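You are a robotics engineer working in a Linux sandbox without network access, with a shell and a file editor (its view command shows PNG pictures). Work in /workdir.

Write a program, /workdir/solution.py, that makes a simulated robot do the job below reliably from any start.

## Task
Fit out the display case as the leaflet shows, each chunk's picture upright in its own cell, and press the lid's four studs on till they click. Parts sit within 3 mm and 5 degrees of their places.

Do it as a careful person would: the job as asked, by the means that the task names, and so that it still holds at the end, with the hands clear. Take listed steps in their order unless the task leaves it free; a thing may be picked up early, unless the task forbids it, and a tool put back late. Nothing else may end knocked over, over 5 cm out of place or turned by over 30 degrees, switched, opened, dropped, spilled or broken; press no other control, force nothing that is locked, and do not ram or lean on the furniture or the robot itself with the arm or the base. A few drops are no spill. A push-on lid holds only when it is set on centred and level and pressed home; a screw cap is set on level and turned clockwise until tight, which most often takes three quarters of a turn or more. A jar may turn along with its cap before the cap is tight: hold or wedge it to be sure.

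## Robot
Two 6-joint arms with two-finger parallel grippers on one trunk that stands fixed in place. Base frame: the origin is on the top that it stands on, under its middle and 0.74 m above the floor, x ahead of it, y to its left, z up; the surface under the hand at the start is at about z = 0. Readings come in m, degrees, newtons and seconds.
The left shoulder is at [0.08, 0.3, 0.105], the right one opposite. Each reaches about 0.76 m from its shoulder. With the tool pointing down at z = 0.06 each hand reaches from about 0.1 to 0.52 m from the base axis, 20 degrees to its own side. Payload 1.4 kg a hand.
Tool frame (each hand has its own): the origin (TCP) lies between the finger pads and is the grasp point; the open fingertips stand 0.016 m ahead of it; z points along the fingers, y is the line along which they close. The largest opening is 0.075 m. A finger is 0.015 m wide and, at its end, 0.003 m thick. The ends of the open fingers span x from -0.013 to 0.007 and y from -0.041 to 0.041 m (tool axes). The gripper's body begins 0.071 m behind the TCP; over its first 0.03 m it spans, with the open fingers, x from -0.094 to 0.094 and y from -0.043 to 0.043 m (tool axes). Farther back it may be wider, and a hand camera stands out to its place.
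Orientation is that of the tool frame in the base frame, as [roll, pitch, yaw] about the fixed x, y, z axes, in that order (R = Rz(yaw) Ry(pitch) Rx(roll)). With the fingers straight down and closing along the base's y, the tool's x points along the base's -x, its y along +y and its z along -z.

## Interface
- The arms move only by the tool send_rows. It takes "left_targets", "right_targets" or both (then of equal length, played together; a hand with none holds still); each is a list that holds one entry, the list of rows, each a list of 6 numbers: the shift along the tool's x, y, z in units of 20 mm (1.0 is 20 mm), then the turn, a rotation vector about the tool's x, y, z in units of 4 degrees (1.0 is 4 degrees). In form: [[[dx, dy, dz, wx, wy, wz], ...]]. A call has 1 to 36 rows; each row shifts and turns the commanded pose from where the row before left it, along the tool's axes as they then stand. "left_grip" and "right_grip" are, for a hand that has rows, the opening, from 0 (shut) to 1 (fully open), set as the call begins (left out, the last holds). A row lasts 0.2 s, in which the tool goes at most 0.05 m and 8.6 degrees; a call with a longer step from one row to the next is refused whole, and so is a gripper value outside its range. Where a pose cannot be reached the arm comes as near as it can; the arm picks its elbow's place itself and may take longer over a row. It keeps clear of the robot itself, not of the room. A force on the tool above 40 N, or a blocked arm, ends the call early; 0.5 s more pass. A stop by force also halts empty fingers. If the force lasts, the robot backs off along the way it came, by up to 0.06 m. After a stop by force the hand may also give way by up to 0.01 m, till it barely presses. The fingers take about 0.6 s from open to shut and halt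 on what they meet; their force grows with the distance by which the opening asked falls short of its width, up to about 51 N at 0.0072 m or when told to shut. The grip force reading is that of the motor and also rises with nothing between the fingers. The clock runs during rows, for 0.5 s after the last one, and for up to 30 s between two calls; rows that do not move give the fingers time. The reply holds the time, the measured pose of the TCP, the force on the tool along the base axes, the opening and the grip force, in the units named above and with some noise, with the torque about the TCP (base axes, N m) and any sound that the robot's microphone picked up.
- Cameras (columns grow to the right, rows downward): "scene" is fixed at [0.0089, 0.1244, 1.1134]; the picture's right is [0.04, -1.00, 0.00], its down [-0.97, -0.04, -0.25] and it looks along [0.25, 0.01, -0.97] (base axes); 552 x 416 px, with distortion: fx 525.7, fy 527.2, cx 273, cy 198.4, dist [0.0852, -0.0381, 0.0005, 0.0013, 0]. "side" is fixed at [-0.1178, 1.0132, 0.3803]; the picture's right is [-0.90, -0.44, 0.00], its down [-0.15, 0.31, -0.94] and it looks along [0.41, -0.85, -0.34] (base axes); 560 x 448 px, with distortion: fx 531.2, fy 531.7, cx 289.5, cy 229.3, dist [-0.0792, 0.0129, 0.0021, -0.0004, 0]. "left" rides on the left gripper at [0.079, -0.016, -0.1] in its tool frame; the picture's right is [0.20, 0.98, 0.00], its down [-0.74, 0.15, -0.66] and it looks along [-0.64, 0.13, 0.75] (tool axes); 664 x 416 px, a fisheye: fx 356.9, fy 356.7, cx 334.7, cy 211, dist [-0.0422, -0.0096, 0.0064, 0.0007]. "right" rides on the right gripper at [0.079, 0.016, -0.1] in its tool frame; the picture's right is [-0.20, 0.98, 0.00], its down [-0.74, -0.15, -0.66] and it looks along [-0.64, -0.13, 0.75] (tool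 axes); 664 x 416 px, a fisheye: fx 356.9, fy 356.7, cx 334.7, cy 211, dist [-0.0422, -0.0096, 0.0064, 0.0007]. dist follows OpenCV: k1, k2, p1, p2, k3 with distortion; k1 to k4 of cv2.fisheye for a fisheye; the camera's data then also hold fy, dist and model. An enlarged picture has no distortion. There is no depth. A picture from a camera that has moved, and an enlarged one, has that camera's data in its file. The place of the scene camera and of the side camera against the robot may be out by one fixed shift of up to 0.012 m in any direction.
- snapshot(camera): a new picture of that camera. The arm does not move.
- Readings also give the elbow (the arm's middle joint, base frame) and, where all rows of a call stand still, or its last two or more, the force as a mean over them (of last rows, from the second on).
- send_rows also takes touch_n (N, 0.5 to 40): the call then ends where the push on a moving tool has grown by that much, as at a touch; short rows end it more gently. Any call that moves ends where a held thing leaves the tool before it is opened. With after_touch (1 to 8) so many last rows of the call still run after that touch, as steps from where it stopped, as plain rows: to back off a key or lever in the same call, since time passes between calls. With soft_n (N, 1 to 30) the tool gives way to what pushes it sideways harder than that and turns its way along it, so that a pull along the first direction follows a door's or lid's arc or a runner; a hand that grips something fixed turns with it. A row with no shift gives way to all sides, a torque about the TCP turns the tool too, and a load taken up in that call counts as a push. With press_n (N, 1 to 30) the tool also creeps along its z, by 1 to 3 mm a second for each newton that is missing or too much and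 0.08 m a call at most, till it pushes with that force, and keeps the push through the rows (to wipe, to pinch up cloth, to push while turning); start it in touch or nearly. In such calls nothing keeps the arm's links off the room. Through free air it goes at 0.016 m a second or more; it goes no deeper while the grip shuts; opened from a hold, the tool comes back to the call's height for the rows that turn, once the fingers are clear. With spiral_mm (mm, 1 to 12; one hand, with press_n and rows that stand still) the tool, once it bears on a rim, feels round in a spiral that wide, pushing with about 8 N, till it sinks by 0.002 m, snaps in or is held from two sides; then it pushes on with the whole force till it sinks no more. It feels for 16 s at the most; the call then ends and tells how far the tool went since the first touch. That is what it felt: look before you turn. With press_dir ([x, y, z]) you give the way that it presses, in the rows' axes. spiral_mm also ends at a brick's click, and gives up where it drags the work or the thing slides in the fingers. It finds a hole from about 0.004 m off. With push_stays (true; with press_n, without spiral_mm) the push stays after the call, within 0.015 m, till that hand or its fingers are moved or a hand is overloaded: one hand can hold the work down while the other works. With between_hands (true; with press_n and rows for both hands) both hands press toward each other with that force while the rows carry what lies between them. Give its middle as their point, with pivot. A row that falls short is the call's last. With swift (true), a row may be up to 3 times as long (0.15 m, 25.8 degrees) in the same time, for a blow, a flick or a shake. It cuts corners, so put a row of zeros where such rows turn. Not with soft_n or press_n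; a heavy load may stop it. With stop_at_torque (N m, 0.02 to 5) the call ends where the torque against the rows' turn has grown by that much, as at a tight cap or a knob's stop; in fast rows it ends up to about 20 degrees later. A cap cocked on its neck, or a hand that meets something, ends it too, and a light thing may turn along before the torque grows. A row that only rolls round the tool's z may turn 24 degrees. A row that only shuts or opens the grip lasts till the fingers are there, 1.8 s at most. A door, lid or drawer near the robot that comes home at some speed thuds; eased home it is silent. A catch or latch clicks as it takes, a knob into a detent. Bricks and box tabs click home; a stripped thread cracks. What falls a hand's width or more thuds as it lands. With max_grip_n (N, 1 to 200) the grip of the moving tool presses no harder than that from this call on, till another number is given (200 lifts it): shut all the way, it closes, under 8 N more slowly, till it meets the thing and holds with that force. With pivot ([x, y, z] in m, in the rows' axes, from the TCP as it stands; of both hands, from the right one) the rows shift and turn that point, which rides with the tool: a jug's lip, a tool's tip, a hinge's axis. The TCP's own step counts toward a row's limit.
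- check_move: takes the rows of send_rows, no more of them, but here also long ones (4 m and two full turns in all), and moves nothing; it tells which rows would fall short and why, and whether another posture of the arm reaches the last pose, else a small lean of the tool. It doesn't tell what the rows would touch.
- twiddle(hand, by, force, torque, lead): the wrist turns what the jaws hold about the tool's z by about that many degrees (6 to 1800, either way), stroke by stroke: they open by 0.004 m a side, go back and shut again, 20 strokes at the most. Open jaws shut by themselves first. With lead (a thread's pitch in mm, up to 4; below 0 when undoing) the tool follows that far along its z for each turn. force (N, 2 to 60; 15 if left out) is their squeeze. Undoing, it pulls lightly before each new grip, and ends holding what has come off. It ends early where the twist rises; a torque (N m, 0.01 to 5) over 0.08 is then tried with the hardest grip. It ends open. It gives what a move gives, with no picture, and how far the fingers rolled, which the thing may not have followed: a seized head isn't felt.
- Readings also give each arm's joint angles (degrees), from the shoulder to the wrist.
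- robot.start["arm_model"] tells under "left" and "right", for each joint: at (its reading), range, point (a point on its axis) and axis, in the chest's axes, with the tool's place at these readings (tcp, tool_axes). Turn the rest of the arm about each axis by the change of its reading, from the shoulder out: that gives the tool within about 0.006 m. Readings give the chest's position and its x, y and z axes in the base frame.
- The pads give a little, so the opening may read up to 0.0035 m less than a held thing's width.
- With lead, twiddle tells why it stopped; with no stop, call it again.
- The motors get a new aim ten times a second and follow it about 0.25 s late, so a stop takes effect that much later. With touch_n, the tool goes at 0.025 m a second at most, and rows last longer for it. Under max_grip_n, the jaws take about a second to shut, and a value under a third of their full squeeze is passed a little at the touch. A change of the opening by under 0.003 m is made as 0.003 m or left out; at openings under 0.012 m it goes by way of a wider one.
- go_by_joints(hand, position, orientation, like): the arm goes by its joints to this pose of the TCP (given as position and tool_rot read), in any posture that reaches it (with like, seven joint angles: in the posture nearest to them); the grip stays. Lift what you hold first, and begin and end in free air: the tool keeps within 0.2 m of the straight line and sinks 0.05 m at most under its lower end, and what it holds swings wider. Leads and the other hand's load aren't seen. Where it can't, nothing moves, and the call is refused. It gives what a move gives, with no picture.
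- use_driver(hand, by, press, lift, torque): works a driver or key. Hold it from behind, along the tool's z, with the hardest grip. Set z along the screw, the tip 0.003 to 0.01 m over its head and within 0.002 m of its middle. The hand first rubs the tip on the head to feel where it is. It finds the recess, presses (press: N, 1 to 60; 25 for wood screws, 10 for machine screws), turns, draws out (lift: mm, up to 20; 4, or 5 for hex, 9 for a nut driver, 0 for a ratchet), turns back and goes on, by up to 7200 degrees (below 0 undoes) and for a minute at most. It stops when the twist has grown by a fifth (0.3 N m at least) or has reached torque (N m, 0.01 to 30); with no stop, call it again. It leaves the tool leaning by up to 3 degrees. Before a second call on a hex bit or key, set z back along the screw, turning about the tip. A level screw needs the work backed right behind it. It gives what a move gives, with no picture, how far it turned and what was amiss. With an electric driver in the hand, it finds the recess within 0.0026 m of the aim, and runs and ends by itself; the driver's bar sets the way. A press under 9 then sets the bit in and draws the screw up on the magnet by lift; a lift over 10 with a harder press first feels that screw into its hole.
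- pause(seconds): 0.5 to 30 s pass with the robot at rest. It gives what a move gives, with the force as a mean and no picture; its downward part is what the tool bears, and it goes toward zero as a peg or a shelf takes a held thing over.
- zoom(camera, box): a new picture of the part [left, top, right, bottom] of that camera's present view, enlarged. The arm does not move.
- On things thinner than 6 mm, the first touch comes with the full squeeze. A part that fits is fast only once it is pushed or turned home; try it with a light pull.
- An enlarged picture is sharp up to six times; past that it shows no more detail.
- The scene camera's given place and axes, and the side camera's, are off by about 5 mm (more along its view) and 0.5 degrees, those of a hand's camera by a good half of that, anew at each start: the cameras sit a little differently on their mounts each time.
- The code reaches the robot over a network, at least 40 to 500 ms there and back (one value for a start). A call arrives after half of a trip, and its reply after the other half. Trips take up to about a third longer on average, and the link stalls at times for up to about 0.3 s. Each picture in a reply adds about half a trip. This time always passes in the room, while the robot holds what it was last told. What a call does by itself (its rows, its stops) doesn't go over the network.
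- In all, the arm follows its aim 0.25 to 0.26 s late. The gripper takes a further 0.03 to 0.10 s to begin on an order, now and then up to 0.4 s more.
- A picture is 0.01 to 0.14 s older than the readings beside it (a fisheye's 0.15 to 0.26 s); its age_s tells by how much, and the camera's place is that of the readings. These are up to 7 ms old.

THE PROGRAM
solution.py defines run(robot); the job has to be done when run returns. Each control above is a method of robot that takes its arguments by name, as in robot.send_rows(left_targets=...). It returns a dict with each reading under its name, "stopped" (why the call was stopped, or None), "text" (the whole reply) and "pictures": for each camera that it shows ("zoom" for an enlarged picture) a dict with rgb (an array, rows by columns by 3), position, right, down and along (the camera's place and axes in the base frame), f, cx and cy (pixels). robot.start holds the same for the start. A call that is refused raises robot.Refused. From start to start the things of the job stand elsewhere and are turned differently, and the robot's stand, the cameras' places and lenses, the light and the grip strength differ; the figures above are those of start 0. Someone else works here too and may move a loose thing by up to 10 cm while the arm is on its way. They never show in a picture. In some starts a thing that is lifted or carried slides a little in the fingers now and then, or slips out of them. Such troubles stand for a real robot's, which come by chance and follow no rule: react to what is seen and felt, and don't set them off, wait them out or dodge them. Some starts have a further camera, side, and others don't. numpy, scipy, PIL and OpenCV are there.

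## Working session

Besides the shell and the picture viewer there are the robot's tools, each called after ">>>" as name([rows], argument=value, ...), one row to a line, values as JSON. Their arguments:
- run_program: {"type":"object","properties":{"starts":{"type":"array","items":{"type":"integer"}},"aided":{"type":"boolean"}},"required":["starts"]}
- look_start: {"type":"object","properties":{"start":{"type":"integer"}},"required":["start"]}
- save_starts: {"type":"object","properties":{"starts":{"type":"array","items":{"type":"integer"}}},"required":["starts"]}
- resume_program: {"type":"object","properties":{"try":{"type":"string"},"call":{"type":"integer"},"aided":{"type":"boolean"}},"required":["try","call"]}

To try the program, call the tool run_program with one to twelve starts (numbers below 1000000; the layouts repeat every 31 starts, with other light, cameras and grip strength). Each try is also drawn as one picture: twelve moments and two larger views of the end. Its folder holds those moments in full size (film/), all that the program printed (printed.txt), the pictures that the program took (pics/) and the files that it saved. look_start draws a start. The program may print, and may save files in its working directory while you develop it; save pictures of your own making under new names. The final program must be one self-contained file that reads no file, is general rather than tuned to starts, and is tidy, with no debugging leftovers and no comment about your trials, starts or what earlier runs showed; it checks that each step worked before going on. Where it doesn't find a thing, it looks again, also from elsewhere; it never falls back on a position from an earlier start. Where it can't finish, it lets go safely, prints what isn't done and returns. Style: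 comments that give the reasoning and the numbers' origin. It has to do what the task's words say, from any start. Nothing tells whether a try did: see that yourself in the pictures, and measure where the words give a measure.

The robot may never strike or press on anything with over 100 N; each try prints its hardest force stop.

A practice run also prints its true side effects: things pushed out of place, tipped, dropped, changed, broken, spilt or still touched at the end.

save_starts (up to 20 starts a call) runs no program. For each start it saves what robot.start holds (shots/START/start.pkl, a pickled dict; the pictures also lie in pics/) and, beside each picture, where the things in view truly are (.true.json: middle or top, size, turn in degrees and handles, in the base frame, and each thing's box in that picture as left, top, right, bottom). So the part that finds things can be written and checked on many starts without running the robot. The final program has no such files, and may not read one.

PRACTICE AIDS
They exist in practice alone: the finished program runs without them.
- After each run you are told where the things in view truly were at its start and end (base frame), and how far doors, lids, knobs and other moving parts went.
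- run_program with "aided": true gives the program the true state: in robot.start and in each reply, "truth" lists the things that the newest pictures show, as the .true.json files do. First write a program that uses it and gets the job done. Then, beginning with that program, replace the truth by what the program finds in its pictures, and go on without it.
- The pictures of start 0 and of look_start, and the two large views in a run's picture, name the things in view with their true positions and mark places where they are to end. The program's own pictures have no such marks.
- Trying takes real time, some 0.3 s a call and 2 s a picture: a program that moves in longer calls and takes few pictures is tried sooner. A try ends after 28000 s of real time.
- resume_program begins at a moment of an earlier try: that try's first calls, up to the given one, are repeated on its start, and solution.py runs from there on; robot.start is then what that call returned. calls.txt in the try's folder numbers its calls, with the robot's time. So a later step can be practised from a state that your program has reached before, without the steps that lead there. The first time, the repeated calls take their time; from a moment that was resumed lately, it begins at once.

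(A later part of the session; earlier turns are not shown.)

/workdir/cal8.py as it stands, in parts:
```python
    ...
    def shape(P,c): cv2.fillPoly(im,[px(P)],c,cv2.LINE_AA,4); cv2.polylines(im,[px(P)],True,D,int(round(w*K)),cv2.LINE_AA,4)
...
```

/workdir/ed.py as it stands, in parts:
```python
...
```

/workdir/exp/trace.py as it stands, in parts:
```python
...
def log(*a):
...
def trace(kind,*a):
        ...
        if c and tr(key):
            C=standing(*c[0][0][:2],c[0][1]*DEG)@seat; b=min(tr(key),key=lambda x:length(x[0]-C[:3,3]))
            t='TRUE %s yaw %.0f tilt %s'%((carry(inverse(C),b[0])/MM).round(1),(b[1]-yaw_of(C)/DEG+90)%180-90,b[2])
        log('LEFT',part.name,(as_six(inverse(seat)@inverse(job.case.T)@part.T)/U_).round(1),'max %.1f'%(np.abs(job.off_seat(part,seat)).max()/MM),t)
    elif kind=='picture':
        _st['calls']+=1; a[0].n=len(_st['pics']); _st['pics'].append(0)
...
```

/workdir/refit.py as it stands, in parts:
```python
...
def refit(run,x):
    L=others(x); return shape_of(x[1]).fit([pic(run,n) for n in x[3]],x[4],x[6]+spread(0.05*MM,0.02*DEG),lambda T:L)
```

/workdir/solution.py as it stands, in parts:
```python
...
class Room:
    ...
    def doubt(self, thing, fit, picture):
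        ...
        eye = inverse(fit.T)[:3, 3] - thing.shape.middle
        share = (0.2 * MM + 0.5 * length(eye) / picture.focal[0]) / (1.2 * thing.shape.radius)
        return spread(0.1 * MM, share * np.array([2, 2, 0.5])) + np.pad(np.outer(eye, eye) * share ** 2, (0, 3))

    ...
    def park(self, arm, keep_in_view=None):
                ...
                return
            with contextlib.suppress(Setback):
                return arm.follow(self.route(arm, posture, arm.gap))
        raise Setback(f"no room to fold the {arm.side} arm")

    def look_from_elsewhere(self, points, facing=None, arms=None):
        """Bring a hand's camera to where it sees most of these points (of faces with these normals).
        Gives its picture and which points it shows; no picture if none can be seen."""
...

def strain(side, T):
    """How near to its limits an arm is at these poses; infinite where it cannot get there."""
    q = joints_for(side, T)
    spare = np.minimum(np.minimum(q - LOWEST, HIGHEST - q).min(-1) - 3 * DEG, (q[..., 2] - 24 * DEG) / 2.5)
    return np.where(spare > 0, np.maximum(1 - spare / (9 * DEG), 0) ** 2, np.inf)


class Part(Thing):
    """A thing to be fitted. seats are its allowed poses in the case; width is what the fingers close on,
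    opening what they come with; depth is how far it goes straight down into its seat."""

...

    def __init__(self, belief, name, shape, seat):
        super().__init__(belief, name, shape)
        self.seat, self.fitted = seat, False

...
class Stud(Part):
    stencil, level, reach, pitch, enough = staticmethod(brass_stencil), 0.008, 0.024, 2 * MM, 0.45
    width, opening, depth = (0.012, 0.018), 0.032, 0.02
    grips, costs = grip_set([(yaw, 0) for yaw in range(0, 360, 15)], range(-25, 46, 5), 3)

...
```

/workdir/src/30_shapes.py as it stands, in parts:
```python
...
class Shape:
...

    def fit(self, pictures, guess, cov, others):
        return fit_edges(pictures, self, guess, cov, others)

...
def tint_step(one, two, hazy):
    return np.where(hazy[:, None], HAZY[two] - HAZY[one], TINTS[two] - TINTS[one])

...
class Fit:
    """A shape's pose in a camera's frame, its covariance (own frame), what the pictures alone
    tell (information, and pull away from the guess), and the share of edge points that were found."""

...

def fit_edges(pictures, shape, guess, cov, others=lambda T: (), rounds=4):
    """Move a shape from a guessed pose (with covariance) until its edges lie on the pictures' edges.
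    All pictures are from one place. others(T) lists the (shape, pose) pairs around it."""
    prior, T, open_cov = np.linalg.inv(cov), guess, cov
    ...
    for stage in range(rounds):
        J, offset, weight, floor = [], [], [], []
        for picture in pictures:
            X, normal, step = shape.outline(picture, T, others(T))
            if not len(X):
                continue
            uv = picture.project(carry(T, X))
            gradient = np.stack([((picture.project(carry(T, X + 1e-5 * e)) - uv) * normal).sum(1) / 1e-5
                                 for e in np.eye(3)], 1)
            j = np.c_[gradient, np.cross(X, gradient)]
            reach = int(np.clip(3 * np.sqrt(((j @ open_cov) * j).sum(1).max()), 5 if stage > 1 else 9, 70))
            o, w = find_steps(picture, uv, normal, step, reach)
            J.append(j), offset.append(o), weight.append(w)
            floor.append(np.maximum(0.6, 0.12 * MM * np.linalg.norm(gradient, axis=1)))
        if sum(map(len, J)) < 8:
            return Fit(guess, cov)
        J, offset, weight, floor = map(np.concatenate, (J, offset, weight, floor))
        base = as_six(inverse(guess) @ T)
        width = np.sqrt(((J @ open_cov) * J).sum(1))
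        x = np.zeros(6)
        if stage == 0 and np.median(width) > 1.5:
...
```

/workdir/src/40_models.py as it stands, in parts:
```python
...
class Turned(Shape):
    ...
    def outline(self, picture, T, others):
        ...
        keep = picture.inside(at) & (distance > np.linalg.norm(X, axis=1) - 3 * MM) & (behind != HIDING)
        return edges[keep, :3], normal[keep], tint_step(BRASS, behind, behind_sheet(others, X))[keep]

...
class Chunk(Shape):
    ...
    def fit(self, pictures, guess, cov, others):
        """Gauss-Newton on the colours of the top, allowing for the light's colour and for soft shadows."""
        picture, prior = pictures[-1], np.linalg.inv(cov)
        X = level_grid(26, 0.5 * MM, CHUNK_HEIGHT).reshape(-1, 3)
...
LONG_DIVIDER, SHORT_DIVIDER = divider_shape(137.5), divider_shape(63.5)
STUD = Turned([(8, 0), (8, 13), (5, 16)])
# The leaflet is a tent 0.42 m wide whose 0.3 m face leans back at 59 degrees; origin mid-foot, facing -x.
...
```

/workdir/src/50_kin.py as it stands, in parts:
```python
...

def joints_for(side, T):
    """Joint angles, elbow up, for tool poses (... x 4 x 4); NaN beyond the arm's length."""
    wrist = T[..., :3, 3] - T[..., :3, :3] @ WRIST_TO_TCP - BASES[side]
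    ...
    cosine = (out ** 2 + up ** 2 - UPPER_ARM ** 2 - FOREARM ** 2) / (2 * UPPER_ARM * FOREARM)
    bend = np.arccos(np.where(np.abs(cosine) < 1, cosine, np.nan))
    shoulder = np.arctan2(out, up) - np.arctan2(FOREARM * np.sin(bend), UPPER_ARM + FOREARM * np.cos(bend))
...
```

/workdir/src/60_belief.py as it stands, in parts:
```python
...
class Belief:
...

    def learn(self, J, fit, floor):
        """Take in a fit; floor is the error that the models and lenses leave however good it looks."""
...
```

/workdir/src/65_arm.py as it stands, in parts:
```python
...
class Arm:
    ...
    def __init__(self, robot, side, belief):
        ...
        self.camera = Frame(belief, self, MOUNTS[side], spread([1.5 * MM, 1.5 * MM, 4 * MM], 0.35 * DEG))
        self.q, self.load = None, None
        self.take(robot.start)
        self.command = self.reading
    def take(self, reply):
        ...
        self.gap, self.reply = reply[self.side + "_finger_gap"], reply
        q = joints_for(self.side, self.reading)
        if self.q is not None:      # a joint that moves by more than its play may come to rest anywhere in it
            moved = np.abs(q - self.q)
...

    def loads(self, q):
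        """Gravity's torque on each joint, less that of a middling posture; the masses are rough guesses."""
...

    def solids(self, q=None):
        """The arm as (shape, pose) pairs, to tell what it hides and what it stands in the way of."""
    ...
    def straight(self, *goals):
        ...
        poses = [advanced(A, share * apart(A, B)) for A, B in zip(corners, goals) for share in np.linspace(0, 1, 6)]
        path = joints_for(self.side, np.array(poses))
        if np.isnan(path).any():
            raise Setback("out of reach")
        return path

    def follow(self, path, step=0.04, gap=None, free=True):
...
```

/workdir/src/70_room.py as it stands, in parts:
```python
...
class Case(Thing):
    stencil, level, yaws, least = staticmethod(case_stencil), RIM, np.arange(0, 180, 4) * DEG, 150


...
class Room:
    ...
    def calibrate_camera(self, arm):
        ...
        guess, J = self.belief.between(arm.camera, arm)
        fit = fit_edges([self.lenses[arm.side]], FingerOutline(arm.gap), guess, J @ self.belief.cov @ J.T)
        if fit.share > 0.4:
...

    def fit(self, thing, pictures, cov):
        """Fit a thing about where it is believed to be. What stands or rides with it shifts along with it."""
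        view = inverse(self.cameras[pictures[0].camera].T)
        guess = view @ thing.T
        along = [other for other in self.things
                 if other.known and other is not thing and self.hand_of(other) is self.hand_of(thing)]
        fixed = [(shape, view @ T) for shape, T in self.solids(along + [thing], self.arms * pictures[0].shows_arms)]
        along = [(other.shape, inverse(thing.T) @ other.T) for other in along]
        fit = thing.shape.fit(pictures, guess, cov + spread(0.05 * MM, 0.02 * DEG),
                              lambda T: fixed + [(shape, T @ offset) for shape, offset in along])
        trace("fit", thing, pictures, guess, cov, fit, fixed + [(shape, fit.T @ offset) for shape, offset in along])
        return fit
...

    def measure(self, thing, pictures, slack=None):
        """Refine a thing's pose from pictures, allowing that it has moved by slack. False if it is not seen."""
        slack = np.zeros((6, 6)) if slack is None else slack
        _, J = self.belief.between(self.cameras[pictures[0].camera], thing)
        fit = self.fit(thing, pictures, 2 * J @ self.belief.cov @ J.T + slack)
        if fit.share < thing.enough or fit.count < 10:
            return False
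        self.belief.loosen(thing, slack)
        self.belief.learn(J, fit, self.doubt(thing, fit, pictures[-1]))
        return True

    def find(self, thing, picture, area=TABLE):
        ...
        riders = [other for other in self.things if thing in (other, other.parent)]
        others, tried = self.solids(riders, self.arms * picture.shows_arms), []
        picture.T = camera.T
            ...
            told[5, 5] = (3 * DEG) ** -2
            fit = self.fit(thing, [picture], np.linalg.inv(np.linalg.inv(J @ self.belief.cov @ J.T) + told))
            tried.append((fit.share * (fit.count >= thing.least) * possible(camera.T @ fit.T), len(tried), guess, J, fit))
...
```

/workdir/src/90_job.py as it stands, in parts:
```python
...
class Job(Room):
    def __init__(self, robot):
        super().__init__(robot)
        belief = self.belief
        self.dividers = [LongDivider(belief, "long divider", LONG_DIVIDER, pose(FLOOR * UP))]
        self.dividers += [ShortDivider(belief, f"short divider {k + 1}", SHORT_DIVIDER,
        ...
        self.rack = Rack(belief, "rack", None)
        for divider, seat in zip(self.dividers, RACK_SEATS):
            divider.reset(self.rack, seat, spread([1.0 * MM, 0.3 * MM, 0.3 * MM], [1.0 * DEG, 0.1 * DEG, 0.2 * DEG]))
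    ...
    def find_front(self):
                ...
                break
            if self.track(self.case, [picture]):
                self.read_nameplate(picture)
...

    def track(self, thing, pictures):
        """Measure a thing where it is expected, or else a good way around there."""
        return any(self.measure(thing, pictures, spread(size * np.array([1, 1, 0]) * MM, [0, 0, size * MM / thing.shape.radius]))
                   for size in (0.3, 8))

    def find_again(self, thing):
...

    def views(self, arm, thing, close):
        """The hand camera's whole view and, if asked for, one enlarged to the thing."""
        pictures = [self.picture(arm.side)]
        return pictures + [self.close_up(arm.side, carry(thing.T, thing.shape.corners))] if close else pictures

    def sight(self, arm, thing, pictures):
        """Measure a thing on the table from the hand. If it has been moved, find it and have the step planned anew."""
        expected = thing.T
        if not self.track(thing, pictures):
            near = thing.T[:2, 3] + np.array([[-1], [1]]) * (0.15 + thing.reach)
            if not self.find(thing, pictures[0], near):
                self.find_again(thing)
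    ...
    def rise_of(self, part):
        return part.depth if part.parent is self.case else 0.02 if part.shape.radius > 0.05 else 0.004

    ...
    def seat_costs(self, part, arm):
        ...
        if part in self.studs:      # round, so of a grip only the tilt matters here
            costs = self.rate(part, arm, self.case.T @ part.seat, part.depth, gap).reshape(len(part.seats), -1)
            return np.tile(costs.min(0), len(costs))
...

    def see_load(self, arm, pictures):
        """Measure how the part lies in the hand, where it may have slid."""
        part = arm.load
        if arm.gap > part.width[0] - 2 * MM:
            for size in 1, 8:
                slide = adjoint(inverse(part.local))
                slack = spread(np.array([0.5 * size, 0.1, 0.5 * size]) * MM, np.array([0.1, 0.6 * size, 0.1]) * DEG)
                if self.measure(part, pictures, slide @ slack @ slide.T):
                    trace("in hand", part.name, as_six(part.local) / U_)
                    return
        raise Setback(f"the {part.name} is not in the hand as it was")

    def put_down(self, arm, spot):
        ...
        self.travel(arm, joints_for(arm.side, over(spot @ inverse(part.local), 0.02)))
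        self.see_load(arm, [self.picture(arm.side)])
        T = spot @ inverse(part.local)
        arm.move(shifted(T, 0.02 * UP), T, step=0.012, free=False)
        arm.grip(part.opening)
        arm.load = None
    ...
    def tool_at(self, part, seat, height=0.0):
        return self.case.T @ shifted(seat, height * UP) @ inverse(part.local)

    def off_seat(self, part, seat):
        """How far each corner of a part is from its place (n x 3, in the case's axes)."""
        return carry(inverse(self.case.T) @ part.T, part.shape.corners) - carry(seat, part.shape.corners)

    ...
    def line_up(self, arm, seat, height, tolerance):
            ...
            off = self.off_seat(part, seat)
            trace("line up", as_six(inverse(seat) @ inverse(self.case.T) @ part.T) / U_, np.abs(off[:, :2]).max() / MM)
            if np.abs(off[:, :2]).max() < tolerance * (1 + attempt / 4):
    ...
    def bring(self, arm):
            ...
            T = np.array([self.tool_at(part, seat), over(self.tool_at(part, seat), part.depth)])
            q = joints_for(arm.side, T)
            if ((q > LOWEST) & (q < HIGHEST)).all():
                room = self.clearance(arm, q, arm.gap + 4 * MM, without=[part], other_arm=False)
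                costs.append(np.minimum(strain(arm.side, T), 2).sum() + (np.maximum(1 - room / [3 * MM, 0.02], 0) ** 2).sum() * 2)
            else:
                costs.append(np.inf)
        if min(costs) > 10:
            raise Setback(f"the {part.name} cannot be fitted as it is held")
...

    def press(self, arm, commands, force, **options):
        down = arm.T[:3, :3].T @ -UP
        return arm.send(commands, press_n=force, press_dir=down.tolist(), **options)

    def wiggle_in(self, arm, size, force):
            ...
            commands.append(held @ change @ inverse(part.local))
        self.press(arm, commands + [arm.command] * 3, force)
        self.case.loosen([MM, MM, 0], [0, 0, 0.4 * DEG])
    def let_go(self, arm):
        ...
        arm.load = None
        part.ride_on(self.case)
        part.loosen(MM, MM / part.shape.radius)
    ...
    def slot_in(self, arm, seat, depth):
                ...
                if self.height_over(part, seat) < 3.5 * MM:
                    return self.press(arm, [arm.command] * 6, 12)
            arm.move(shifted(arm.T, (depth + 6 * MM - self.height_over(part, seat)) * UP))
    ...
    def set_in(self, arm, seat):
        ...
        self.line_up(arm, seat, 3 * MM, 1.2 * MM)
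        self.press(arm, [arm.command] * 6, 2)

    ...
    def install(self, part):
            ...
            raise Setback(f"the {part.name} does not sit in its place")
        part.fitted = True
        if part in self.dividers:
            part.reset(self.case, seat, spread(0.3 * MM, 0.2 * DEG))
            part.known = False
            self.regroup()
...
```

View /workdir/v/a.png

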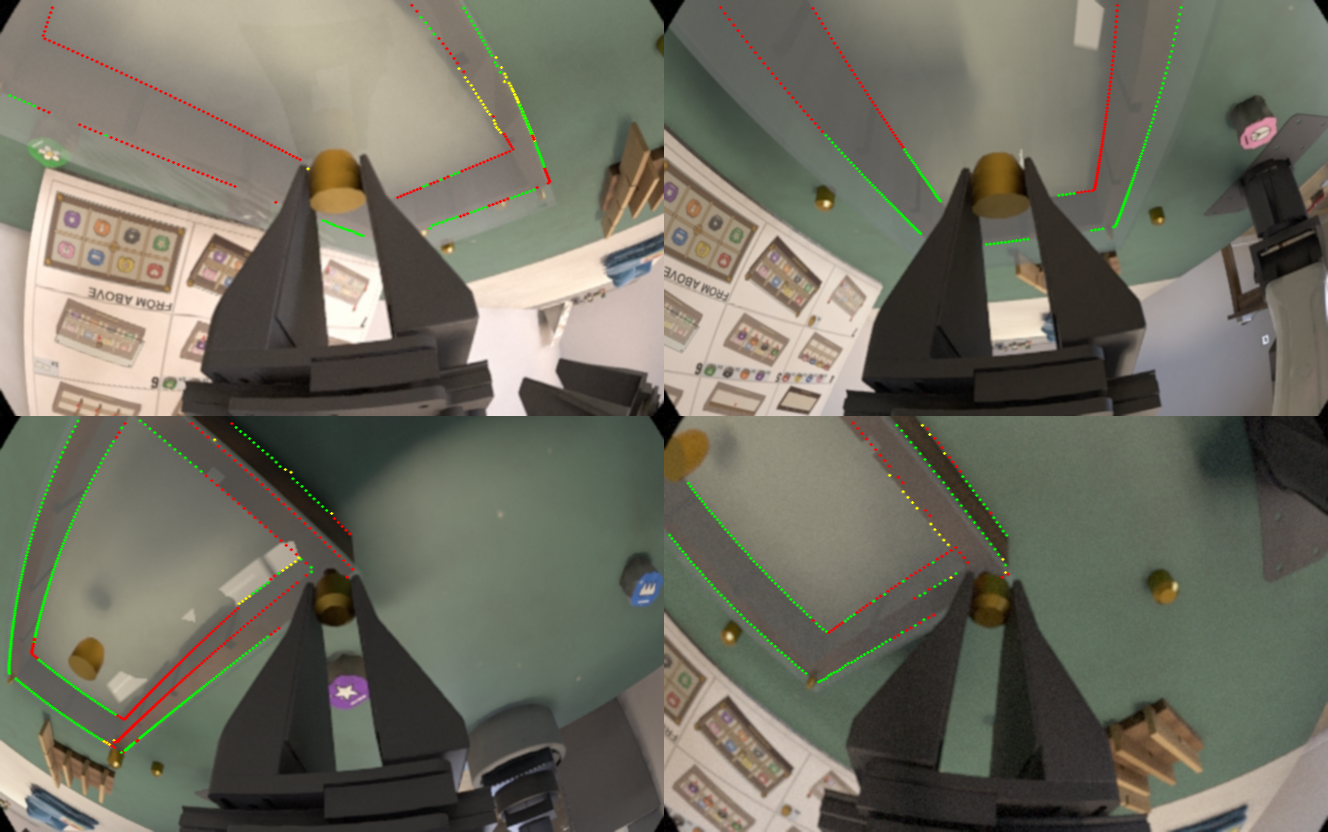

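```bash
cd /workdir && export OMP_NUM_THREADS=1 && python - <<'E'
from ed import sub
sub('30','''    return np.where(hazy[:, None], HAZY[two] - HAZY[one], TINTS[two] - TINTS[one])''',
'''    return np.where(hazy[:, None], 0.45 * (HAZY[two] - HAZY[one]), TINTS[two] - TINTS[one])      # it is shady there, too''')
sub('40','''        return edges[keep, :3], normal[keep], tint_step(BRASS, behind, behind_sheet(others, X))[keep]''',
'''        keep &= ~behind_sheet(others, X)
        return edges[keep, :3], normal[keep], TINTS[behind[keep]] - TINTS[BRASS]''',
'''STUD = Turned([(8, 0), (8, 13), (5, 16)])''','''STUD, PIN = Turned([(8, 0), (8, 13), (5, 16)]), Turned([(2.5, 0), (2.5, 10), (1.7, 11.5)])''')
sub('50','''def joints_for(side, T):
    """Joint angles, elbow up, for tool poses (... x 4 x 4); NaN beyond the arm's length."""''','''def joints_for(side, T, beyond=np.nan):
    """Joint angles, elbow up, for tool poses (... x 4 x 4). Past the arm's length, the cosine of its bend is beyond."""''',
'cosine, np.nan))','cosine, beyond))')
sub('60','''    def learn(self, J, fit, floor):''','''    def surprise(self, J, fit, floor):
        """By how many standard deviations a fit would shift the belief."""
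        own = J @ self.cov @ J.T
        pull = np.linalg.solve(np.eye(6) + fit.information @ (own + floor), fit.pull)
        return np.sqrt(abs(pull @ own @ pull))

    def learn(self, J, fit, floor):''')
sub('65','''        q = joints_for(self.side, self.reading)
''','''        self.clicks += "snap" in str(reply.get("heard")) or "click" in str(reply.get("heard"))
        q = joints_for(self.side, self.reading, beyond=1.0)
''','''        self.q, self.load = None, None
''','''        self.q, self.load, self.clicks = None, None, 0
''','''    def loads(self, q):''','''    def loosen(self, angle):
        self.belief.loosen(self, np.diag(np.r_[np.full(6, angle ** 2), np.zeros(12)]))

    def loads(self, q):''','''    def solids(self, q=None):''','''    def strain(self, T):
        """How near to its limits the arm is at these poses; infinite where it cannot get there."""
        q = joints_for(self.side, T) - self.error[0]
        spare = np.minimum(q - LOWEST, HIGHEST - q).min(-1)
        slack = (UPPER_ARM + FOREARM) * (1 - np.cos((q[..., 2] - FOREARM_BEND) / 2))
        cost = np.maximum(1.2 - spare / (9 * DEG), 0) ** 2 + np.maximum(2 - slack / 0.016, 0) ** 2
        return np.where((spare > DEG) & (slack > 3 * MM), cost, np.inf)

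    def solids(self, q=None):''','''        path = joints_for(self.side, np.array(poses))
        if np.isnan(path).any():
            raise Setback("out of reach")
        return path
''','''        if np.isnan(joints_for(self.side, goals[-1])).any():
            raise Setback("out of reach")
        return joints_for(self.side, np.array(poses), beyond=1.0)
''')
sub('70','''    def measure(self, thing, pictures, slack=None):
        """Refine a thing's pose from pictures, allowing that it has moved by slack. False if it is not seen."""
        slack = np.zeros((6, 6)) if slack is None else slack
        _, J = self.belief.between(self.cameras[pictures[0].camera], thing)
        fit = self.fit(thing, pictures, 2 * J @ self.belief.cov @ J.T + slack)
        if fit.share < thing.enough or fit.count < 10:
            return False
        self.belief.loosen(thing, slack)
        self.belief.learn(J, fit, self.doubt(thing, fit, pictures[-1]))
        return True
''','''    def measure(self, thing, picture, *slacks):
        """Refine a thing's pose from a picture; False if it is not seen. It may have moved by the first slack or,
        if that gives no good fit, by the next; the arm may then also be further off than was thought."""
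        camera, tried = self.cameras[picture.camera], []
        _, J = self.belief.between(camera, thing)
        arms = [arm for arm in self.arms if (arm is camera.parent) != (arm is self.hand_of(thing))]
        astray = sum(J[:, arm.span][:, :6] @ J[:, arm.span][:, :6].T for arm in arms)
        for k, slack in enumerate(slacks):
            fit = self.fit(thing, picture, 2 * J @ self.belief.cov @ J.T + slack + astray * ((0.2 + 0.6 * k) * DEG) ** 2)
            tried.append((fit.share * (fit.count >= 10) - 0.07 * k, k, fit))
            if max(tried)[0] > thing.enough + 0.2:
                break
        share, k, fit = max(tried)
        if share < thing.enough:
            return False
        doubt = self.doubt(thing, fit, picture)
        self.belief.loosen(thing, slacks[k])
        for arm, angle in itertools.product(arms, (0.1, 0.2, 0.3, 0.5)):
            if self.belief.surprise(J, fit, doubt) > 3.5:
                trace("surprise", self.belief.surprise(J, fit, doubt))
                arm.loosen(angle * DEG)
        trace("measured", self, thing, camera, fit, doubt)
        self.belief.learn(J, fit, doubt)
        return True
''','''    def fit(self, thing, pictures, cov):''','''    def fit(self, thing, picture, cov):''',
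'''        view = inverse(self.cameras[pictures[0].camera].T)
        guess''','''        view = inverse(self.cameras[picture.camera].T)
        guess''','self.arms * pictures[0].shows_arms','self.arms * picture.shows_arms','thing.shape.fit(pictures, guess','thing.shape.fit(picture, guess',
'trace("fit", thing, pictures,','trace("fit", thing, [picture],','self.fit(thing, [picture], np','self.fit(thing, picture, np',
'''np.arange(0, 180, 4) * DEG, 150
''','''np.arange(0, 180, 4) * DEG, 120
    enough = 0.5
''')
sub('30','''    def fit(self, pictures, guess, cov, others):
        return fit_edges(pictures, self''','''    def fit(self, picture, guess, cov, others):
        return fit_edges(picture, self''','def fit_edges(pictures,','def fit_edges(picture,',"""lie on the pictures' edges.
    All pictures are from one place. others""","""lie on the picture's edges.
    others""",'''        J, offset, weight, floor = [], [], [], []
        for picture in pictures:
            X, normal, step = shape.outline(picture, T, others(T))
            if not len(X):
                continue
            uv = picture.project(carry(T, X))
            gradient = np.stack([((picture.project(carry(T, X + 1e-5 * e)) - uv) * normal).sum(1) / 1e-5
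                                 for e in np.eye(3)], 1)
            j = np.c_[gradient, np.cross(X, gradient)]
            reach = int(np.clip(3 * np.sqrt(((j @ open_cov) * j).sum(1).max()), 5 if stage > 1 else 9, 70))
            o, w = find_steps(picture, uv, normal, step, reach)
            J.append(j), offset.append(o), weight.append(w)
            floor.append(np.maximum(0.6, 0.12 * MM * np.linalg.norm(gradient, axis=1)))
        if sum(map(len, J)) < 8:
            return Fit(guess, cov)
        J, offset, weight, floor = map(np.concatenate, (J, offset, weight, floor))
''','''        X, normal, step = shape.outline(picture, T, others(T))
        if len(X) < 8:
            return Fit(guess, cov)
        uv = picture.project(carry(T, X))
        gradient = np.stack([((picture.project(carry(T, X + 1e-5 * e)) - uv) * normal).sum(1) / 1e-5 for e in np.eye(3)], 1)
        J = np.c_[gradient, np.cross(X, gradient)]
        width = np.sqrt(((J @ open_cov) * J).sum(1))
        offset, weight = find_steps(picture, uv, normal, step, int(np.clip(3 * width.max(), 5 if stage > 1 else 9, 70)))
        floor = np.maximum(0.6, 0.12 * MM * np.linalg.norm(gradient, axis=1))
''','''        width = np.sqrt(((J @ open_cov) * J).sum(1))
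        x = np.zeros(6)''','''        x = np.zeros(6)''','what the pictures alone\n    tell (','what the picture alone\n    tells (')
sub('40','def fit(self, pictures, guess, cov, others):','def fit(self, picture, guess, cov, others):','picture, prior = pictures[-1], np.linalg.inv(cov)','prior = np.linalg.inv(cov)')
sub('70','fit_edges([self.lenses[arm.side]],','fit_edges(self.lenses[arm.side],')
sub('/workdir/refit','fit([pic(run,n) for n in x[3]]','fit(pic(run,x[3][-1])')
sub('/workdir/exp/trace','''    elif kind=='picture':''','''    elif kind=='measured':
        job,thing,cam,fit,doubt=a; arm=cam.parent
        if arm in job.arms:
            with open('meas.pkl','ab') as f: pickle.dump(dict(n=_st['n'],name=thing.name,side=arm.side,q=arm.q,load=arm.load and arm.load.name,held=job.hand_of(thing) is arm,parent=getattr(thing.parent,'name',None),G=fit.T,info=fit.information,pull=fit.pull,guess=inverse(cam.T)@thing.T,doubt=doubt,T=thing.T,cam=cam.local,err=arm.error.copy(),truth=_st.get('truth'),share=fit.share,F=arm.reply[arm.side+'_contact_force']),f)
    elif kind=='picture':''')
E
cat > studfit.py <<'E'
from refit import *
import dev
# fit the stud's profile in close-ups: free pose, profile scaled to r=8
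run='018_start1'; L=load(run)
fs=sorted(f for f in glob.glob(f'runs/{run}/pics/*.png') if '/000_' not in f)
for z,n in (('089',51),('160',105),('177',0),('210',138)):
    if not n: continue
    k=[i for i,f in enumerate(fs) if z+'_zoom' in f][0]; p=pic(run,k); x=L[n]
    im=draw(p,STUD,x[5],z=1)
    for r,h in ((8,0),(8,13),(5,16)):
        for uv in p.project(carry(x[5],circle(r*MM,h*MM,48))): cv2.circle(im,tuple(np.int32(uv*16)),14,(0,0,255),-1,cv2.LINE_AA,4)
    c=p.project(carry(x[5],[0,0,.008])).astype(int); globals().setdefault('I',[]).append(cv2.resize(im[c[1]-130:c[1]+130,c[0]-110:c[0]+110],None,fx=2,fy=2))
cv2.imwrite('v/a.png',np.hstack(I))
E
python studfit.py
```

```text
(no output)
```

View /workdir/v/a.png

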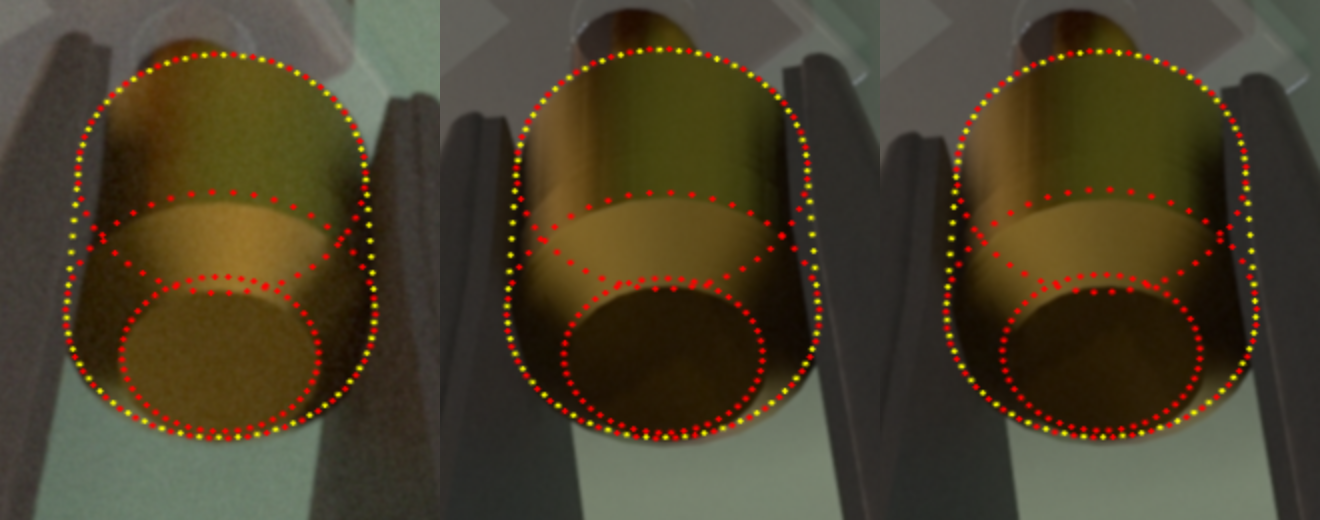

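```bash
cd /workdir && export OMP_NUM_THREADS=1 && python - <<'E'
from ed import sub
import re
sub('70','share = (0.2 * MM + 0.5 * length(eye) / picture.focal[0]) / (1.2 * thing.shape.radius)','share = (0.15 * MM + 0.5 * length(eye) / picture.focal[0]) / thing.shape.high[0]')
sub('80','''def strain(side, T):
    """How near to its limits an arm is at these poses; infinite where it cannot get there."""
    q = joints_for(side, T)
    spare = np.minimum(np.minimum(q - LOWEST, HIGHEST - q).min(-1) - 3 * DEG, (q[..., 2] - 24 * DEG) / 2.5)
    return np.where(spare > 0, np.maximum(1 - spare / (9 * DEG), 0) ** 2, np.inf)


''','','''seats are its allowed poses in the case; width''','''seats are its allowed poses on its site, the case or a pin; width''',
'''    def __init__(self, belief, name, shape, seat):
        super().__init__(belief, name, shape)
        self.seat, self.fitted = seat, False''','''    def __init__(self, name, shape, site, seat):
        super().__init__(site.belief, name, shape)
        self.site, self.seat, self.fitted = site, seat, False''','range(-25, 46, 5), 3)','range(-25, 46, 5), 4)',
'''    width, opening, depth = (0.012, 0.018), 0.032, 0.02
''','''    width, opening, depth, tolerance = (0.012, 0.018), 0.032, 0.02, 7 * MM
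    clicked = False
''')
s=open('src/90_job.py').read()
s=re.sub(r'strain\(arm\.side, ','arm.strain(',s)
a=s.index('        belief = self.belief\n'); b=s.index('        for divider, seat in zip')
s=s[:a]+'''        self.case = case = Case(self.belief, "case", None)
        self.leaflet, self.rack = Leaflet(self.belief, "leaflet", LEAFLET), Rack(self.belief, "rack", None)
        self.dividers = [LongDivider("long divider", LONG_DIVIDER, case, pose(FLOOR * UP))]
        self.dividers += [ShortDivider(f"short divider {k + 1}", SHORT_DIVIDER, case,
                                       standing(x * CELL_PITCH, 0, np.pi / 2, FLOOR)) for k, x in enumerate((0, -1, 1))]
        self.chunks = [ChunkPart(f"{colour} chunk", Chunk(colour), case,
                                 standing((k % 4 - 1.5) * CELL_PITCH, (0.5 - k // 4) * ROW_PITCH, 0, FLOOR))
                       for k, colour in enumerate(CHUNKS)]
        self.lid, self.studs = LidPart("lid", LID, case, pose(RIM * UP)), []
        for k, place in enumerate(PINS):
            pin = Thing(self.belief, "pin", PIN)
            pin.reset(case, pose(place), spread(0.2 * MM, 0.1 * DEG))
            self.studs.append(Stud(f"stud {k + 1}", STUD, pin, pose(LID_THICKNESS * UP)))
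        self.parts = self.dividers + self.chunks + [self.lid] + self.studs      # in the leaflet's order
'''+s[b:]
open('src/90_job.py','w').write(s)
sub('90','if self.track(self.case, [picture]):','if self.track(self.case, picture):',
'''    def track(self, thing, pictures):
        """Measure a thing where it is expected, or else a good way around there."""
        return any(self.measure(thing, pictures, spread(size * np.array([1, 1, 0]) * MM, [0, 0, size * MM / thing.shape.radius]))
                   for size in (0.3, 8))
''','''    def track(self, thing, picture):
        """Measure a thing where it is expected, or else a good way around there."""
        return self.measure(thing, picture, *(spread([size, size, 0], [0, 0, size / thing.shape.radius])
                                              for size in (0.3 * MM, 8 * MM)))
''','''    def views(self, arm, thing, close):
        """The hand camera's whole view and, if asked for, one enlarged to the thing."""
        pictures = [self.picture(arm.side)]
        return pictures + [self.close_up(arm.side, carry(thing.T, thing.shape.corners))] if close else pictures

    def sight(self, arm, thing, pictures):''','''    def sight(self, thing, picture):''','''        if not self.track(thing, pictures):
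            near''','''        if not self.track(thing, picture):
            near''','self.find(thing, pictures[0], near)','self.find(thing, picture, near)',
'''part.depth if part.parent is self.case else''','''part.depth if part.parent is part.site else''',
'''self.case.T @ part.seat, part.depth''','''part.site.T @ part.seat, part.depth''',
'''        pictures = [self.picture(arm.side)]
        if part.parent is self.belief:
            self.sight(arm, part, pictures)
        else:
            self.sight(arm, part.parent, pictures)
            if not self.track(part, pictures):''','''        picture = self.picture(arm.side)
        if part.parent is self.belief:
            self.sight(part, picture)
        else:
            self.sight(self.rack if part.parent is self.rack else self.case, picture)
            if not self.track(part, picture):''',
'''    def see_load(self, arm, pictures):''','''    def see_load(self, arm, picture):''',
'''        if arm.gap > part.width[0] - 2 * MM:
            for size in 1, 8:
                slide = adjoint(inverse(part.local))
                slack = spread(np.array([0.5 * size, 0.1, 0.5 * size]) * MM, np.array([0.1, 0.6 * size, 0.1]) * DEG)
                if self.measure(part, pictures, slide @ slack @ slide.T):
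                    trace("in hand", part.name, as_six(part.local) / U_)
                    return
        raise Setback(f"the {part.name} is not in the hand as it was")
''','''        own = adjoint(inverse(part.local))
        slides = [own @ spread(np.array([size, 0.1, size]) * MM, np.array([0.1, 1.2 * size, 0.1]) * DEG) @ own.T
                  for size in (0.5, 4)]
        if arm.gap < part.width[0] - 2 * MM or not self.measure(part, picture, *slides):
            raise Setback(f"the {part.name} is not in the hand as it was")
        trace("in hand", part.name, as_six(part.local) / U_)
''','''        self.see_load(arm, [self.picture(arm.side)])
        T = spot @ inverse(part.local)
        arm.move(shifted(T, 0.02 * UP), T, step=0.012, free=False)
''','''        with contextlib.suppress(Setback):
            self.see_load(arm, self.picture(arm.side))
        T = spot @ inverse(part.local)
        arm.move(shifted(T, 0.02 * UP), shifted(T, 3 * MM * UP), step=0.008, free=False)
        self.press(arm, 2)
''','''        return self.case.T @ shifted(seat, height * UP)''','''        return part.site.T @ shifted(seat, height * UP)''',
'''carry(inverse(self.case.T) @ part.T, part.shape.corners)''','''carry(inverse(part.site.T) @ part.T, part.shape.corners)''',
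'''        pictures = [self.picture(arm.side)]
        self.sight(arm, self.case, pictures)
        self.see_load(arm, pictures)
''','''        """Measure the case and the held part. A stud has but a millimetre to spare, so it and its pin are enlarged."""
        part, picture = arm.load, self.picture(arm.side)
        self.sight(self.case, picture)
        if part in self.studs:
            picture = self.close_up(arm.side, np.vstack([carry(T, STUD.corners) for T in (part.T, part.site.T)]))
            self.measure(part.site, picture, spread([MM, MM, 0], 0))
        self.see_load(arm, picture)
''','''trace("line up", as_six(inverse(seat) @ inverse(self.case.T) @ part.T)''','''trace("line up", as_six(inverse(seat) @ inverse(part.site.T) @ part.T)''',
'''            q = joints_for(arm.side, T)
            if ((q > LOWEST) & (q < HIGHEST)).all():
                room = self.clearance(arm, q, arm.gap + 4 * MM, without=[part], other_arm=False)
                costs.append(np.minimum(arm.strain(T), 2).sum() + (np.maximum(1 - room / [3 * MM, 0.02], 0) ** 2).sum() * 2)
            else:
                costs.append(np.inf)
        if min(costs) > 10:''','''            costs.append(arm.strain(T).sum())
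            if np.isfinite(costs[-1]):
                room = self.clearance(arm, joints_for(arm.side, T), arm.gap + 4 * MM, without=[part], other_arm=False)
                costs[-1] += 2 * (np.maximum(1 - room / [3 * MM, 0.02], 0) ** 2).sum()
        if min(costs) > 12:''',
'''    def press(self, arm, commands, force, **options):
        down = arm.T[:3, :3].T @ -UP
        return arm.send(commands, press_n''','''    def press(self, arm, force, commands=(), **options):
        down = arm.T[:3, :3].T @ -UP
        arm.send([*commands] + [arm.command] * (3 if commands else 7), press_n''',
'self.press(arm, commands + [arm.command] * 3, force)','self.press(arm, force, commands)',
'part.ride_on(self.case)','part.ride_on(part.site)','self.press(arm, [arm.command] * 6, 12)','self.press(arm, 12)','self.press(arm, [arm.command] * 6, 2)','self.press(arm, 2)',
'''        part = arm.load
        self.line_up(arm, seat, 0.013, 0.6 * MM)
        arm.move(self.tool_at(part, seat, 0.0095), free=False)
        self.press(arm, [arm.command] * 10, 30, spiral_mm=3)
''','''        """On top of its pin a stud stands 8.5 mm over its seat; slipped over it, 4 mm."""
        stud, clicks = arm.load, arm.clicks
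        for _ in range(3):
            arm.move(self.tool_at(stud, seat, 0.028))       # from this high, all of the pin shows
            self.see_both(arm)
            self.line_up(arm, seat, 0.013, 0.5 * MM)
            arm.move(self.tool_at(stud, seat, 0.010), free=False)
            self.press(arm, 3)
            trace("touch", as_six(inverse(seat) @ inverse(stud.site.T) @ stud.T) / U_)
            if self.height_over(stud, seat) > 5.5 * MM:
                self.press(arm, 8, spiral_mm=3)
            trace("sought", as_six(inverse(seat) @ inverse(stud.site.T) @ stud.T) / U_)
            if self.height_over(stud, seat) < 5.8 * MM or arm.clicks > clicks:
                self.press(arm, 20)         # pushed much harder, it slides in the fingers
                stud.clicked = arm.clicks > clicks
                return
            arm.move(shifted(arm.T, 0.012 * UP))
        raise Setback(f"the {stud.name} did not go over its pin")

    def press_home(self, arm, stud):
        """Press a stud that needs more than the grip can give with the shut fingertips."""
        R, clicks = arm.T[:3, :3], arm.clicks
        tip = np.array([np.clip(0.75 - 60 * R[2, 0], -5, 6.5), 0, 15.5]) * MM       # their lowest point
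        arm.move(pose(carry(stud.T, 0.03 * UP) - R @ tip, R), gap=0)
        self.sight(self.case, self.picture(arm.side))
        top = np.r_[stud.site.T[:2, 3], RIM + LID_THICKNESS + 0.02]
        arm.settle(pose(top + 5 * MM * UP - R @ tip, R))
        for force in 5, 30, 30:
            if arm.clicks == clicks:
                self.press(arm, force)
        stud.clicked = arm.clicks > clicks
        stud.loosen([0, 0, 4 * MM], 0)
        arm.move(shifted(arm.T, stud.depth * UP), over(arm.T, stud.depth))
''','''        part.fitted = True
        if part in self.dividers:
            part.reset(self.case, seat, spread(0.3 * MM, 0.2 * DEG))
''','''        if part in self.studs and not part.clicked:
            self.press_home(arm, part)
        part.fitted = True
        if part not in self.chunks:         # its seat holds it more exactly than it can be seen
            part.reset(part.site, seat, spread(0.3 * MM, 0.2 * DEG))
        if part in self.dividers:
''')
sub('/workdir/exp/trace','C=standing(*c[0][0][:2],c[0][1]*DEG)@seat','C=standing(*c[0][0][:2],c[0][1]*DEG)@inverse(job.case.T)@part.site.T@seat','inverse(seat)@inverse(job.case.T)@part.T','inverse(seat)@inverse(part.site.T)@part.T')
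E
cat > exp/e4.py <<'E'
import traceback
def run(robot):
    try: go(robot)
    except Exception: log(traceback.format_exc())
def go(robot):
    job=Job(robot); job.parts=[job.lid]+job.studs; job.work()
E
cat > exp/e5.py <<'E'
import traceback
def run(robot):
    try: Job(robot).work(); log('DONE')
    except Exception: log(traceback.format_exc())
E
cat src/*.py exp/trace.py exp/e5.py > solution.py; python -c "
import dev,f3; print(f3.one(7))"
```

```text
7 27s miss ['stud 4'] err [ 1. -3.] +-1 cas 0.88 cas 0.32 lea 1.00 lea 0.08 rac 0.88 rac 0.69 red 0.92 yel 0.75 blu 0.94 pin 0.86 gre 0.88 bla 0.87 ora 0.83 pur 0.92 lid 1.00 lid 0.11 stu 0.56 stu 0.58 stu 0.59 stu 0.14 stu 0.23 stu 0.23 stu 0.56 stu 0.58 stu 0.14 stu 0.23 stu 0.24 stu 0.15 stu 0.56 stu 0.14 stu 0.23 stu 0.23 stu 0.15 stu 0.30 stu 0.06 stu 0.23 stu 0.23 stu 0.15 stu 0.30 stu 0.11
```

>>> run_program(starts=[7,1,5], aided=true)

```text
start 7: the program ran to its end; ended at 756 s after 383 calls; force stops 0; side effects: none; picture: runs/019_start7/film.png
truly, at the start (base frame, m): display case middle [0.348, 0.169, 0.024], turned -94.0 degrees; long divider middle [0.221, 0.484, 0.019], turned -100.0 degrees; short divider middle [0.126, 0.5, 0.019], turned -100.0 degrees; short divider middle [0.158, 0.495, 0.019], turned -100.0 degrees; short divider middle [0.189, 0.489, 0.019], turned -100.0 degrees; red painted chunk middle [0.311, -0.186, 0.01], turned -4.0 degrees; yellow painted chunk middle [0.132, -0.041, 0.01], turned -69.0 degrees; blue painted chunk middle [0.206, -0.11, 0.01], turned 154.0 degrees; pink painted chunk middle [0.372, -0.208, 0.01], turned -61.0 degrees; green painted chunk middle [0.481, 0.054, 0.01], turned -34.0 degrees; black painted chunk middle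 [0.482, 0.216, 0.01], turned -120.0 degrees; orange painted chunk middle [0.364, -0.064, 0.01], turned 119.0 degrees; purple painted chunk middle [0.229, -0.036, 0.01], turned -69.0 degrees; clear lid middle [0.581, -0.163, 0.012], turned 65.0 degrees; press stud middle [0.44, 0.464, 0.008], turned 92.0 degrees; press stud middle [0.428, 0.381, 0.008], turned 123.0 degrees
truly, at the end (base frame, m): display case middle [0.348, 0.169, 0.024], turned -94.0 degrees; long divider middle [0.348, 0.168, 0.022], turned -94.0 degrees; short divider middle [0.343, 0.101, 0.022], turned 176.0 degrees; short divider middle [0.353, 0.236, 0.022], turned 176.0 degrees; short divider middle [0.348, 0.169, 0.022], turned 176.0 degrees; red painted chunk middle [0.385, 0.268, 0.018], turned -94.0 degrees; yellow painted chunk middle [0.378, 0.201, 0.018], turned -94.0 degrees; blue painted chunk middle [0.374, 0.134, 0.018], turned -94.0 degrees; pink painted chunk middle [0.371, 0.065, 0.018], turned -94.0 degrees; green painted chunk middle [0.326, 0.272, 0.018], turned -94.0 degrees; black painted chunk middle [0.32, 0.205, 0.018], turned -95.0 degrees; orange painted chunk middle [0.314, 0.137, 0.018], turned -94.0 degrees; purple painted chunk middle [0.308, 0.069, 0.018], turned -94.0 degrees; clear lid middle [0.348, 0.168, 0.048], turned 86.0 degrees; press stud middle [0.44, 0.464, 0.008], turned 92.0 degrees; press stud middle [0.395, -0.012, 0.008], turned 174.0 degrees

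start 1: the program ran to its end; ended at 170 s after 95 calls; force stops 0; side effects: none; picture: runs/019_start1/film.png
truly, at the start (base frame, m): display case middle [0.324, 0.163, 0.024], turned 95.0 degrees; long divider middle [0.276, 0.564, 0.019], turned -72.0 degrees; short divider middle [0.185, 0.535, 0.019], turned -72.0 degrees; short divider middle [0.215, 0.545, 0.019], turned -72.0 degrees; short divider middle [0.246, 0.555, 0.019], turned -72.0 degrees; red painted chunk middle [0.346, -0.095, 0.01], turned 104.0 degrees; yellow painted chunk middle [0.403, -0.307, 0.01], turned 31.0 degrees; blue painted chunk middle [0.127, -0.156, 0.01], turned -120.0 degrees; pink painted chunk middle [0.147, 0.204, 0.01], turned 130.0 degrees; green painted chunk middle [0.461, 0.051, 0.01], turned -102.0 degrees; black painted chunk middle [0.097, 0.061, 0.01], turned -80.0 degrees; orange painted chunk middle [0.376, -0.229, 0.01], turned 106.0 degrees; purple painted chunk middle [0.182, 0.075, 0.01], turned -81.0 degrees; clear lid middle [0.557, -0.104, 0.012], turned -175.0 degrees; press stud middle [0.46, 0.257, 0.008], turned 160.0 degrees; press stud middle [0.172, 0.362, 0.008], turned 110.0 degrees
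truly, at the end (base frame, m): display case middle [0.324, 0.163, 0.024], turned 95.0 degrees; long divider middle [0.324, 0.163, 0.022], turned 95.0 degrees; short divider middle [0.185, 0.535, 0.019], turned -72.0 degrees; short divider middle [0.216, 0.545, 0.019], turned -72.0 degrees; short divider middle [0.246, 0.555, 0.019], turned -72.0 degrees; red painted chunk middle [0.346, -0.095, 0.01], turned 104.0 degrees; yellow painted chunk middle [0.403, -0.307, 0.01], turned 31.0 degrees; blue painted chunk middle [0.127, -0.156, 0.01], turned -120.0 degrees; pink painted chunk middle [0.147, 0.204, 0.01], turned 130.0 degrees; green painted chunk middle [0.461, 0.051, 0.01], turned -102.0 degrees; black painted chunk middle [0.097, 0.061, 0.01], turned -80.0 degrees; orange painted chunk middle [0.376, -0.229, 0.01], turned 106.0 degrees; purple painted chunk middle [0.182, 0.075, 0.01], turned -81.0 degrees; clear lid middle [0.557, -0.104, 0.012], turned -175.0 degrees; press stud middle [0.46, 0.257, 0.008], turned 160.0 degrees; press stud middle [0.172, 0.362, 0.008], turned 110.0 degrees

start 5: the program ran to its end; ended at 1216 s after 575 calls; force stops 0; side effects: none; picture: runs/019_start5/film.png
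truly, at the start (base frame, m): display case middle [0.342, 0.188, 0.024], turned -88.0 degrees; long divider middle [0.322, 0.544, 0.019], turned -91.0 degrees; short divider middle [0.226, 0.545, 0.019], turned -91.0 degrees; short divider middle [0.258, 0.545, 0.019], turned -91.0 degrees; short divider middle [0.29, 0.544, 0.019], turned -91.0 degrees; red painted chunk middle [0.326, -0.333, 0.01], turned -21.0 degrees; yellow painted chunk middle [0.218, 0.158, 0.01], turned -108.0 degrees; blue painted chunk middle [0.232, -0.264, 0.01], turned 55.0 degrees; pink painted chunk middle [0.486, 0.115, 0.01], turned 65.0 degrees; green painted chunk middle [0.221, -0.134, 0.01], turned 19.0 degrees; black painted chunk middle [0.129, 0.025, 0.01], turned -56.0 degrees; orange painted chunk middle [0.186, -0.188, 0.01], turned 5.0 degrees; purple painted chunk middle [0.143, 0.145, 0.01], turned 35.0 degrees; clear lid middle [0.554, -0.128, 0.012], turned 145.0 degrees; press stud middle [0.403, 0.579, 0.008], turned -13.0 degrees; press stud middle [0.449, 0.211, 0.008], turned -87.0 degrees
truly, at the end (base frame, m): display case middle [0.339, 0.206, 0.024], turned -92.0 degrees; long divider middle [0.339, 0.206, 0.022], turned -92.0 degrees; short divider middle [0.337, 0.138, 0.022], turned 178.0 degrees; short divider middle [0.341, 0.274, 0.022], turned 178.0 degrees; short divider middle [0.339, 0.206, 0.022], turned 178.0 degrees; red painted chunk middle [0.373, 0.307, 0.018], turned -92.0 degrees; yellow painted chunk middle [0.371, 0.239, 0.018], turned -92.0 degrees; blue painted chunk middle [0.368, 0.171, 0.018], turned -92.0 degrees; pink painted chunk middle [0.367, 0.103, 0.018], turned -91.0 degrees; green painted chunk middle [0.308,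 0.307, 0.018], turned -92.0 degrees; black painted chunk middle [0.308, 0.241, 0.018], turned -92.0 degrees; orange painted chunk middle [0.306, 0.172, 0.018], turned -91.0 degrees; purple painted chunk middle [0.306, 0.105, 0.018], turned -92.0 degrees; clear lid middle [0.338, 0.207, 0.048], turned -92.0 degrees; press stud middle [0.408, 0.344, 0.048], turned 138.0 degrees; press stud middle [0.278, 0.347, 0.048], turned -178.0 degrees
```

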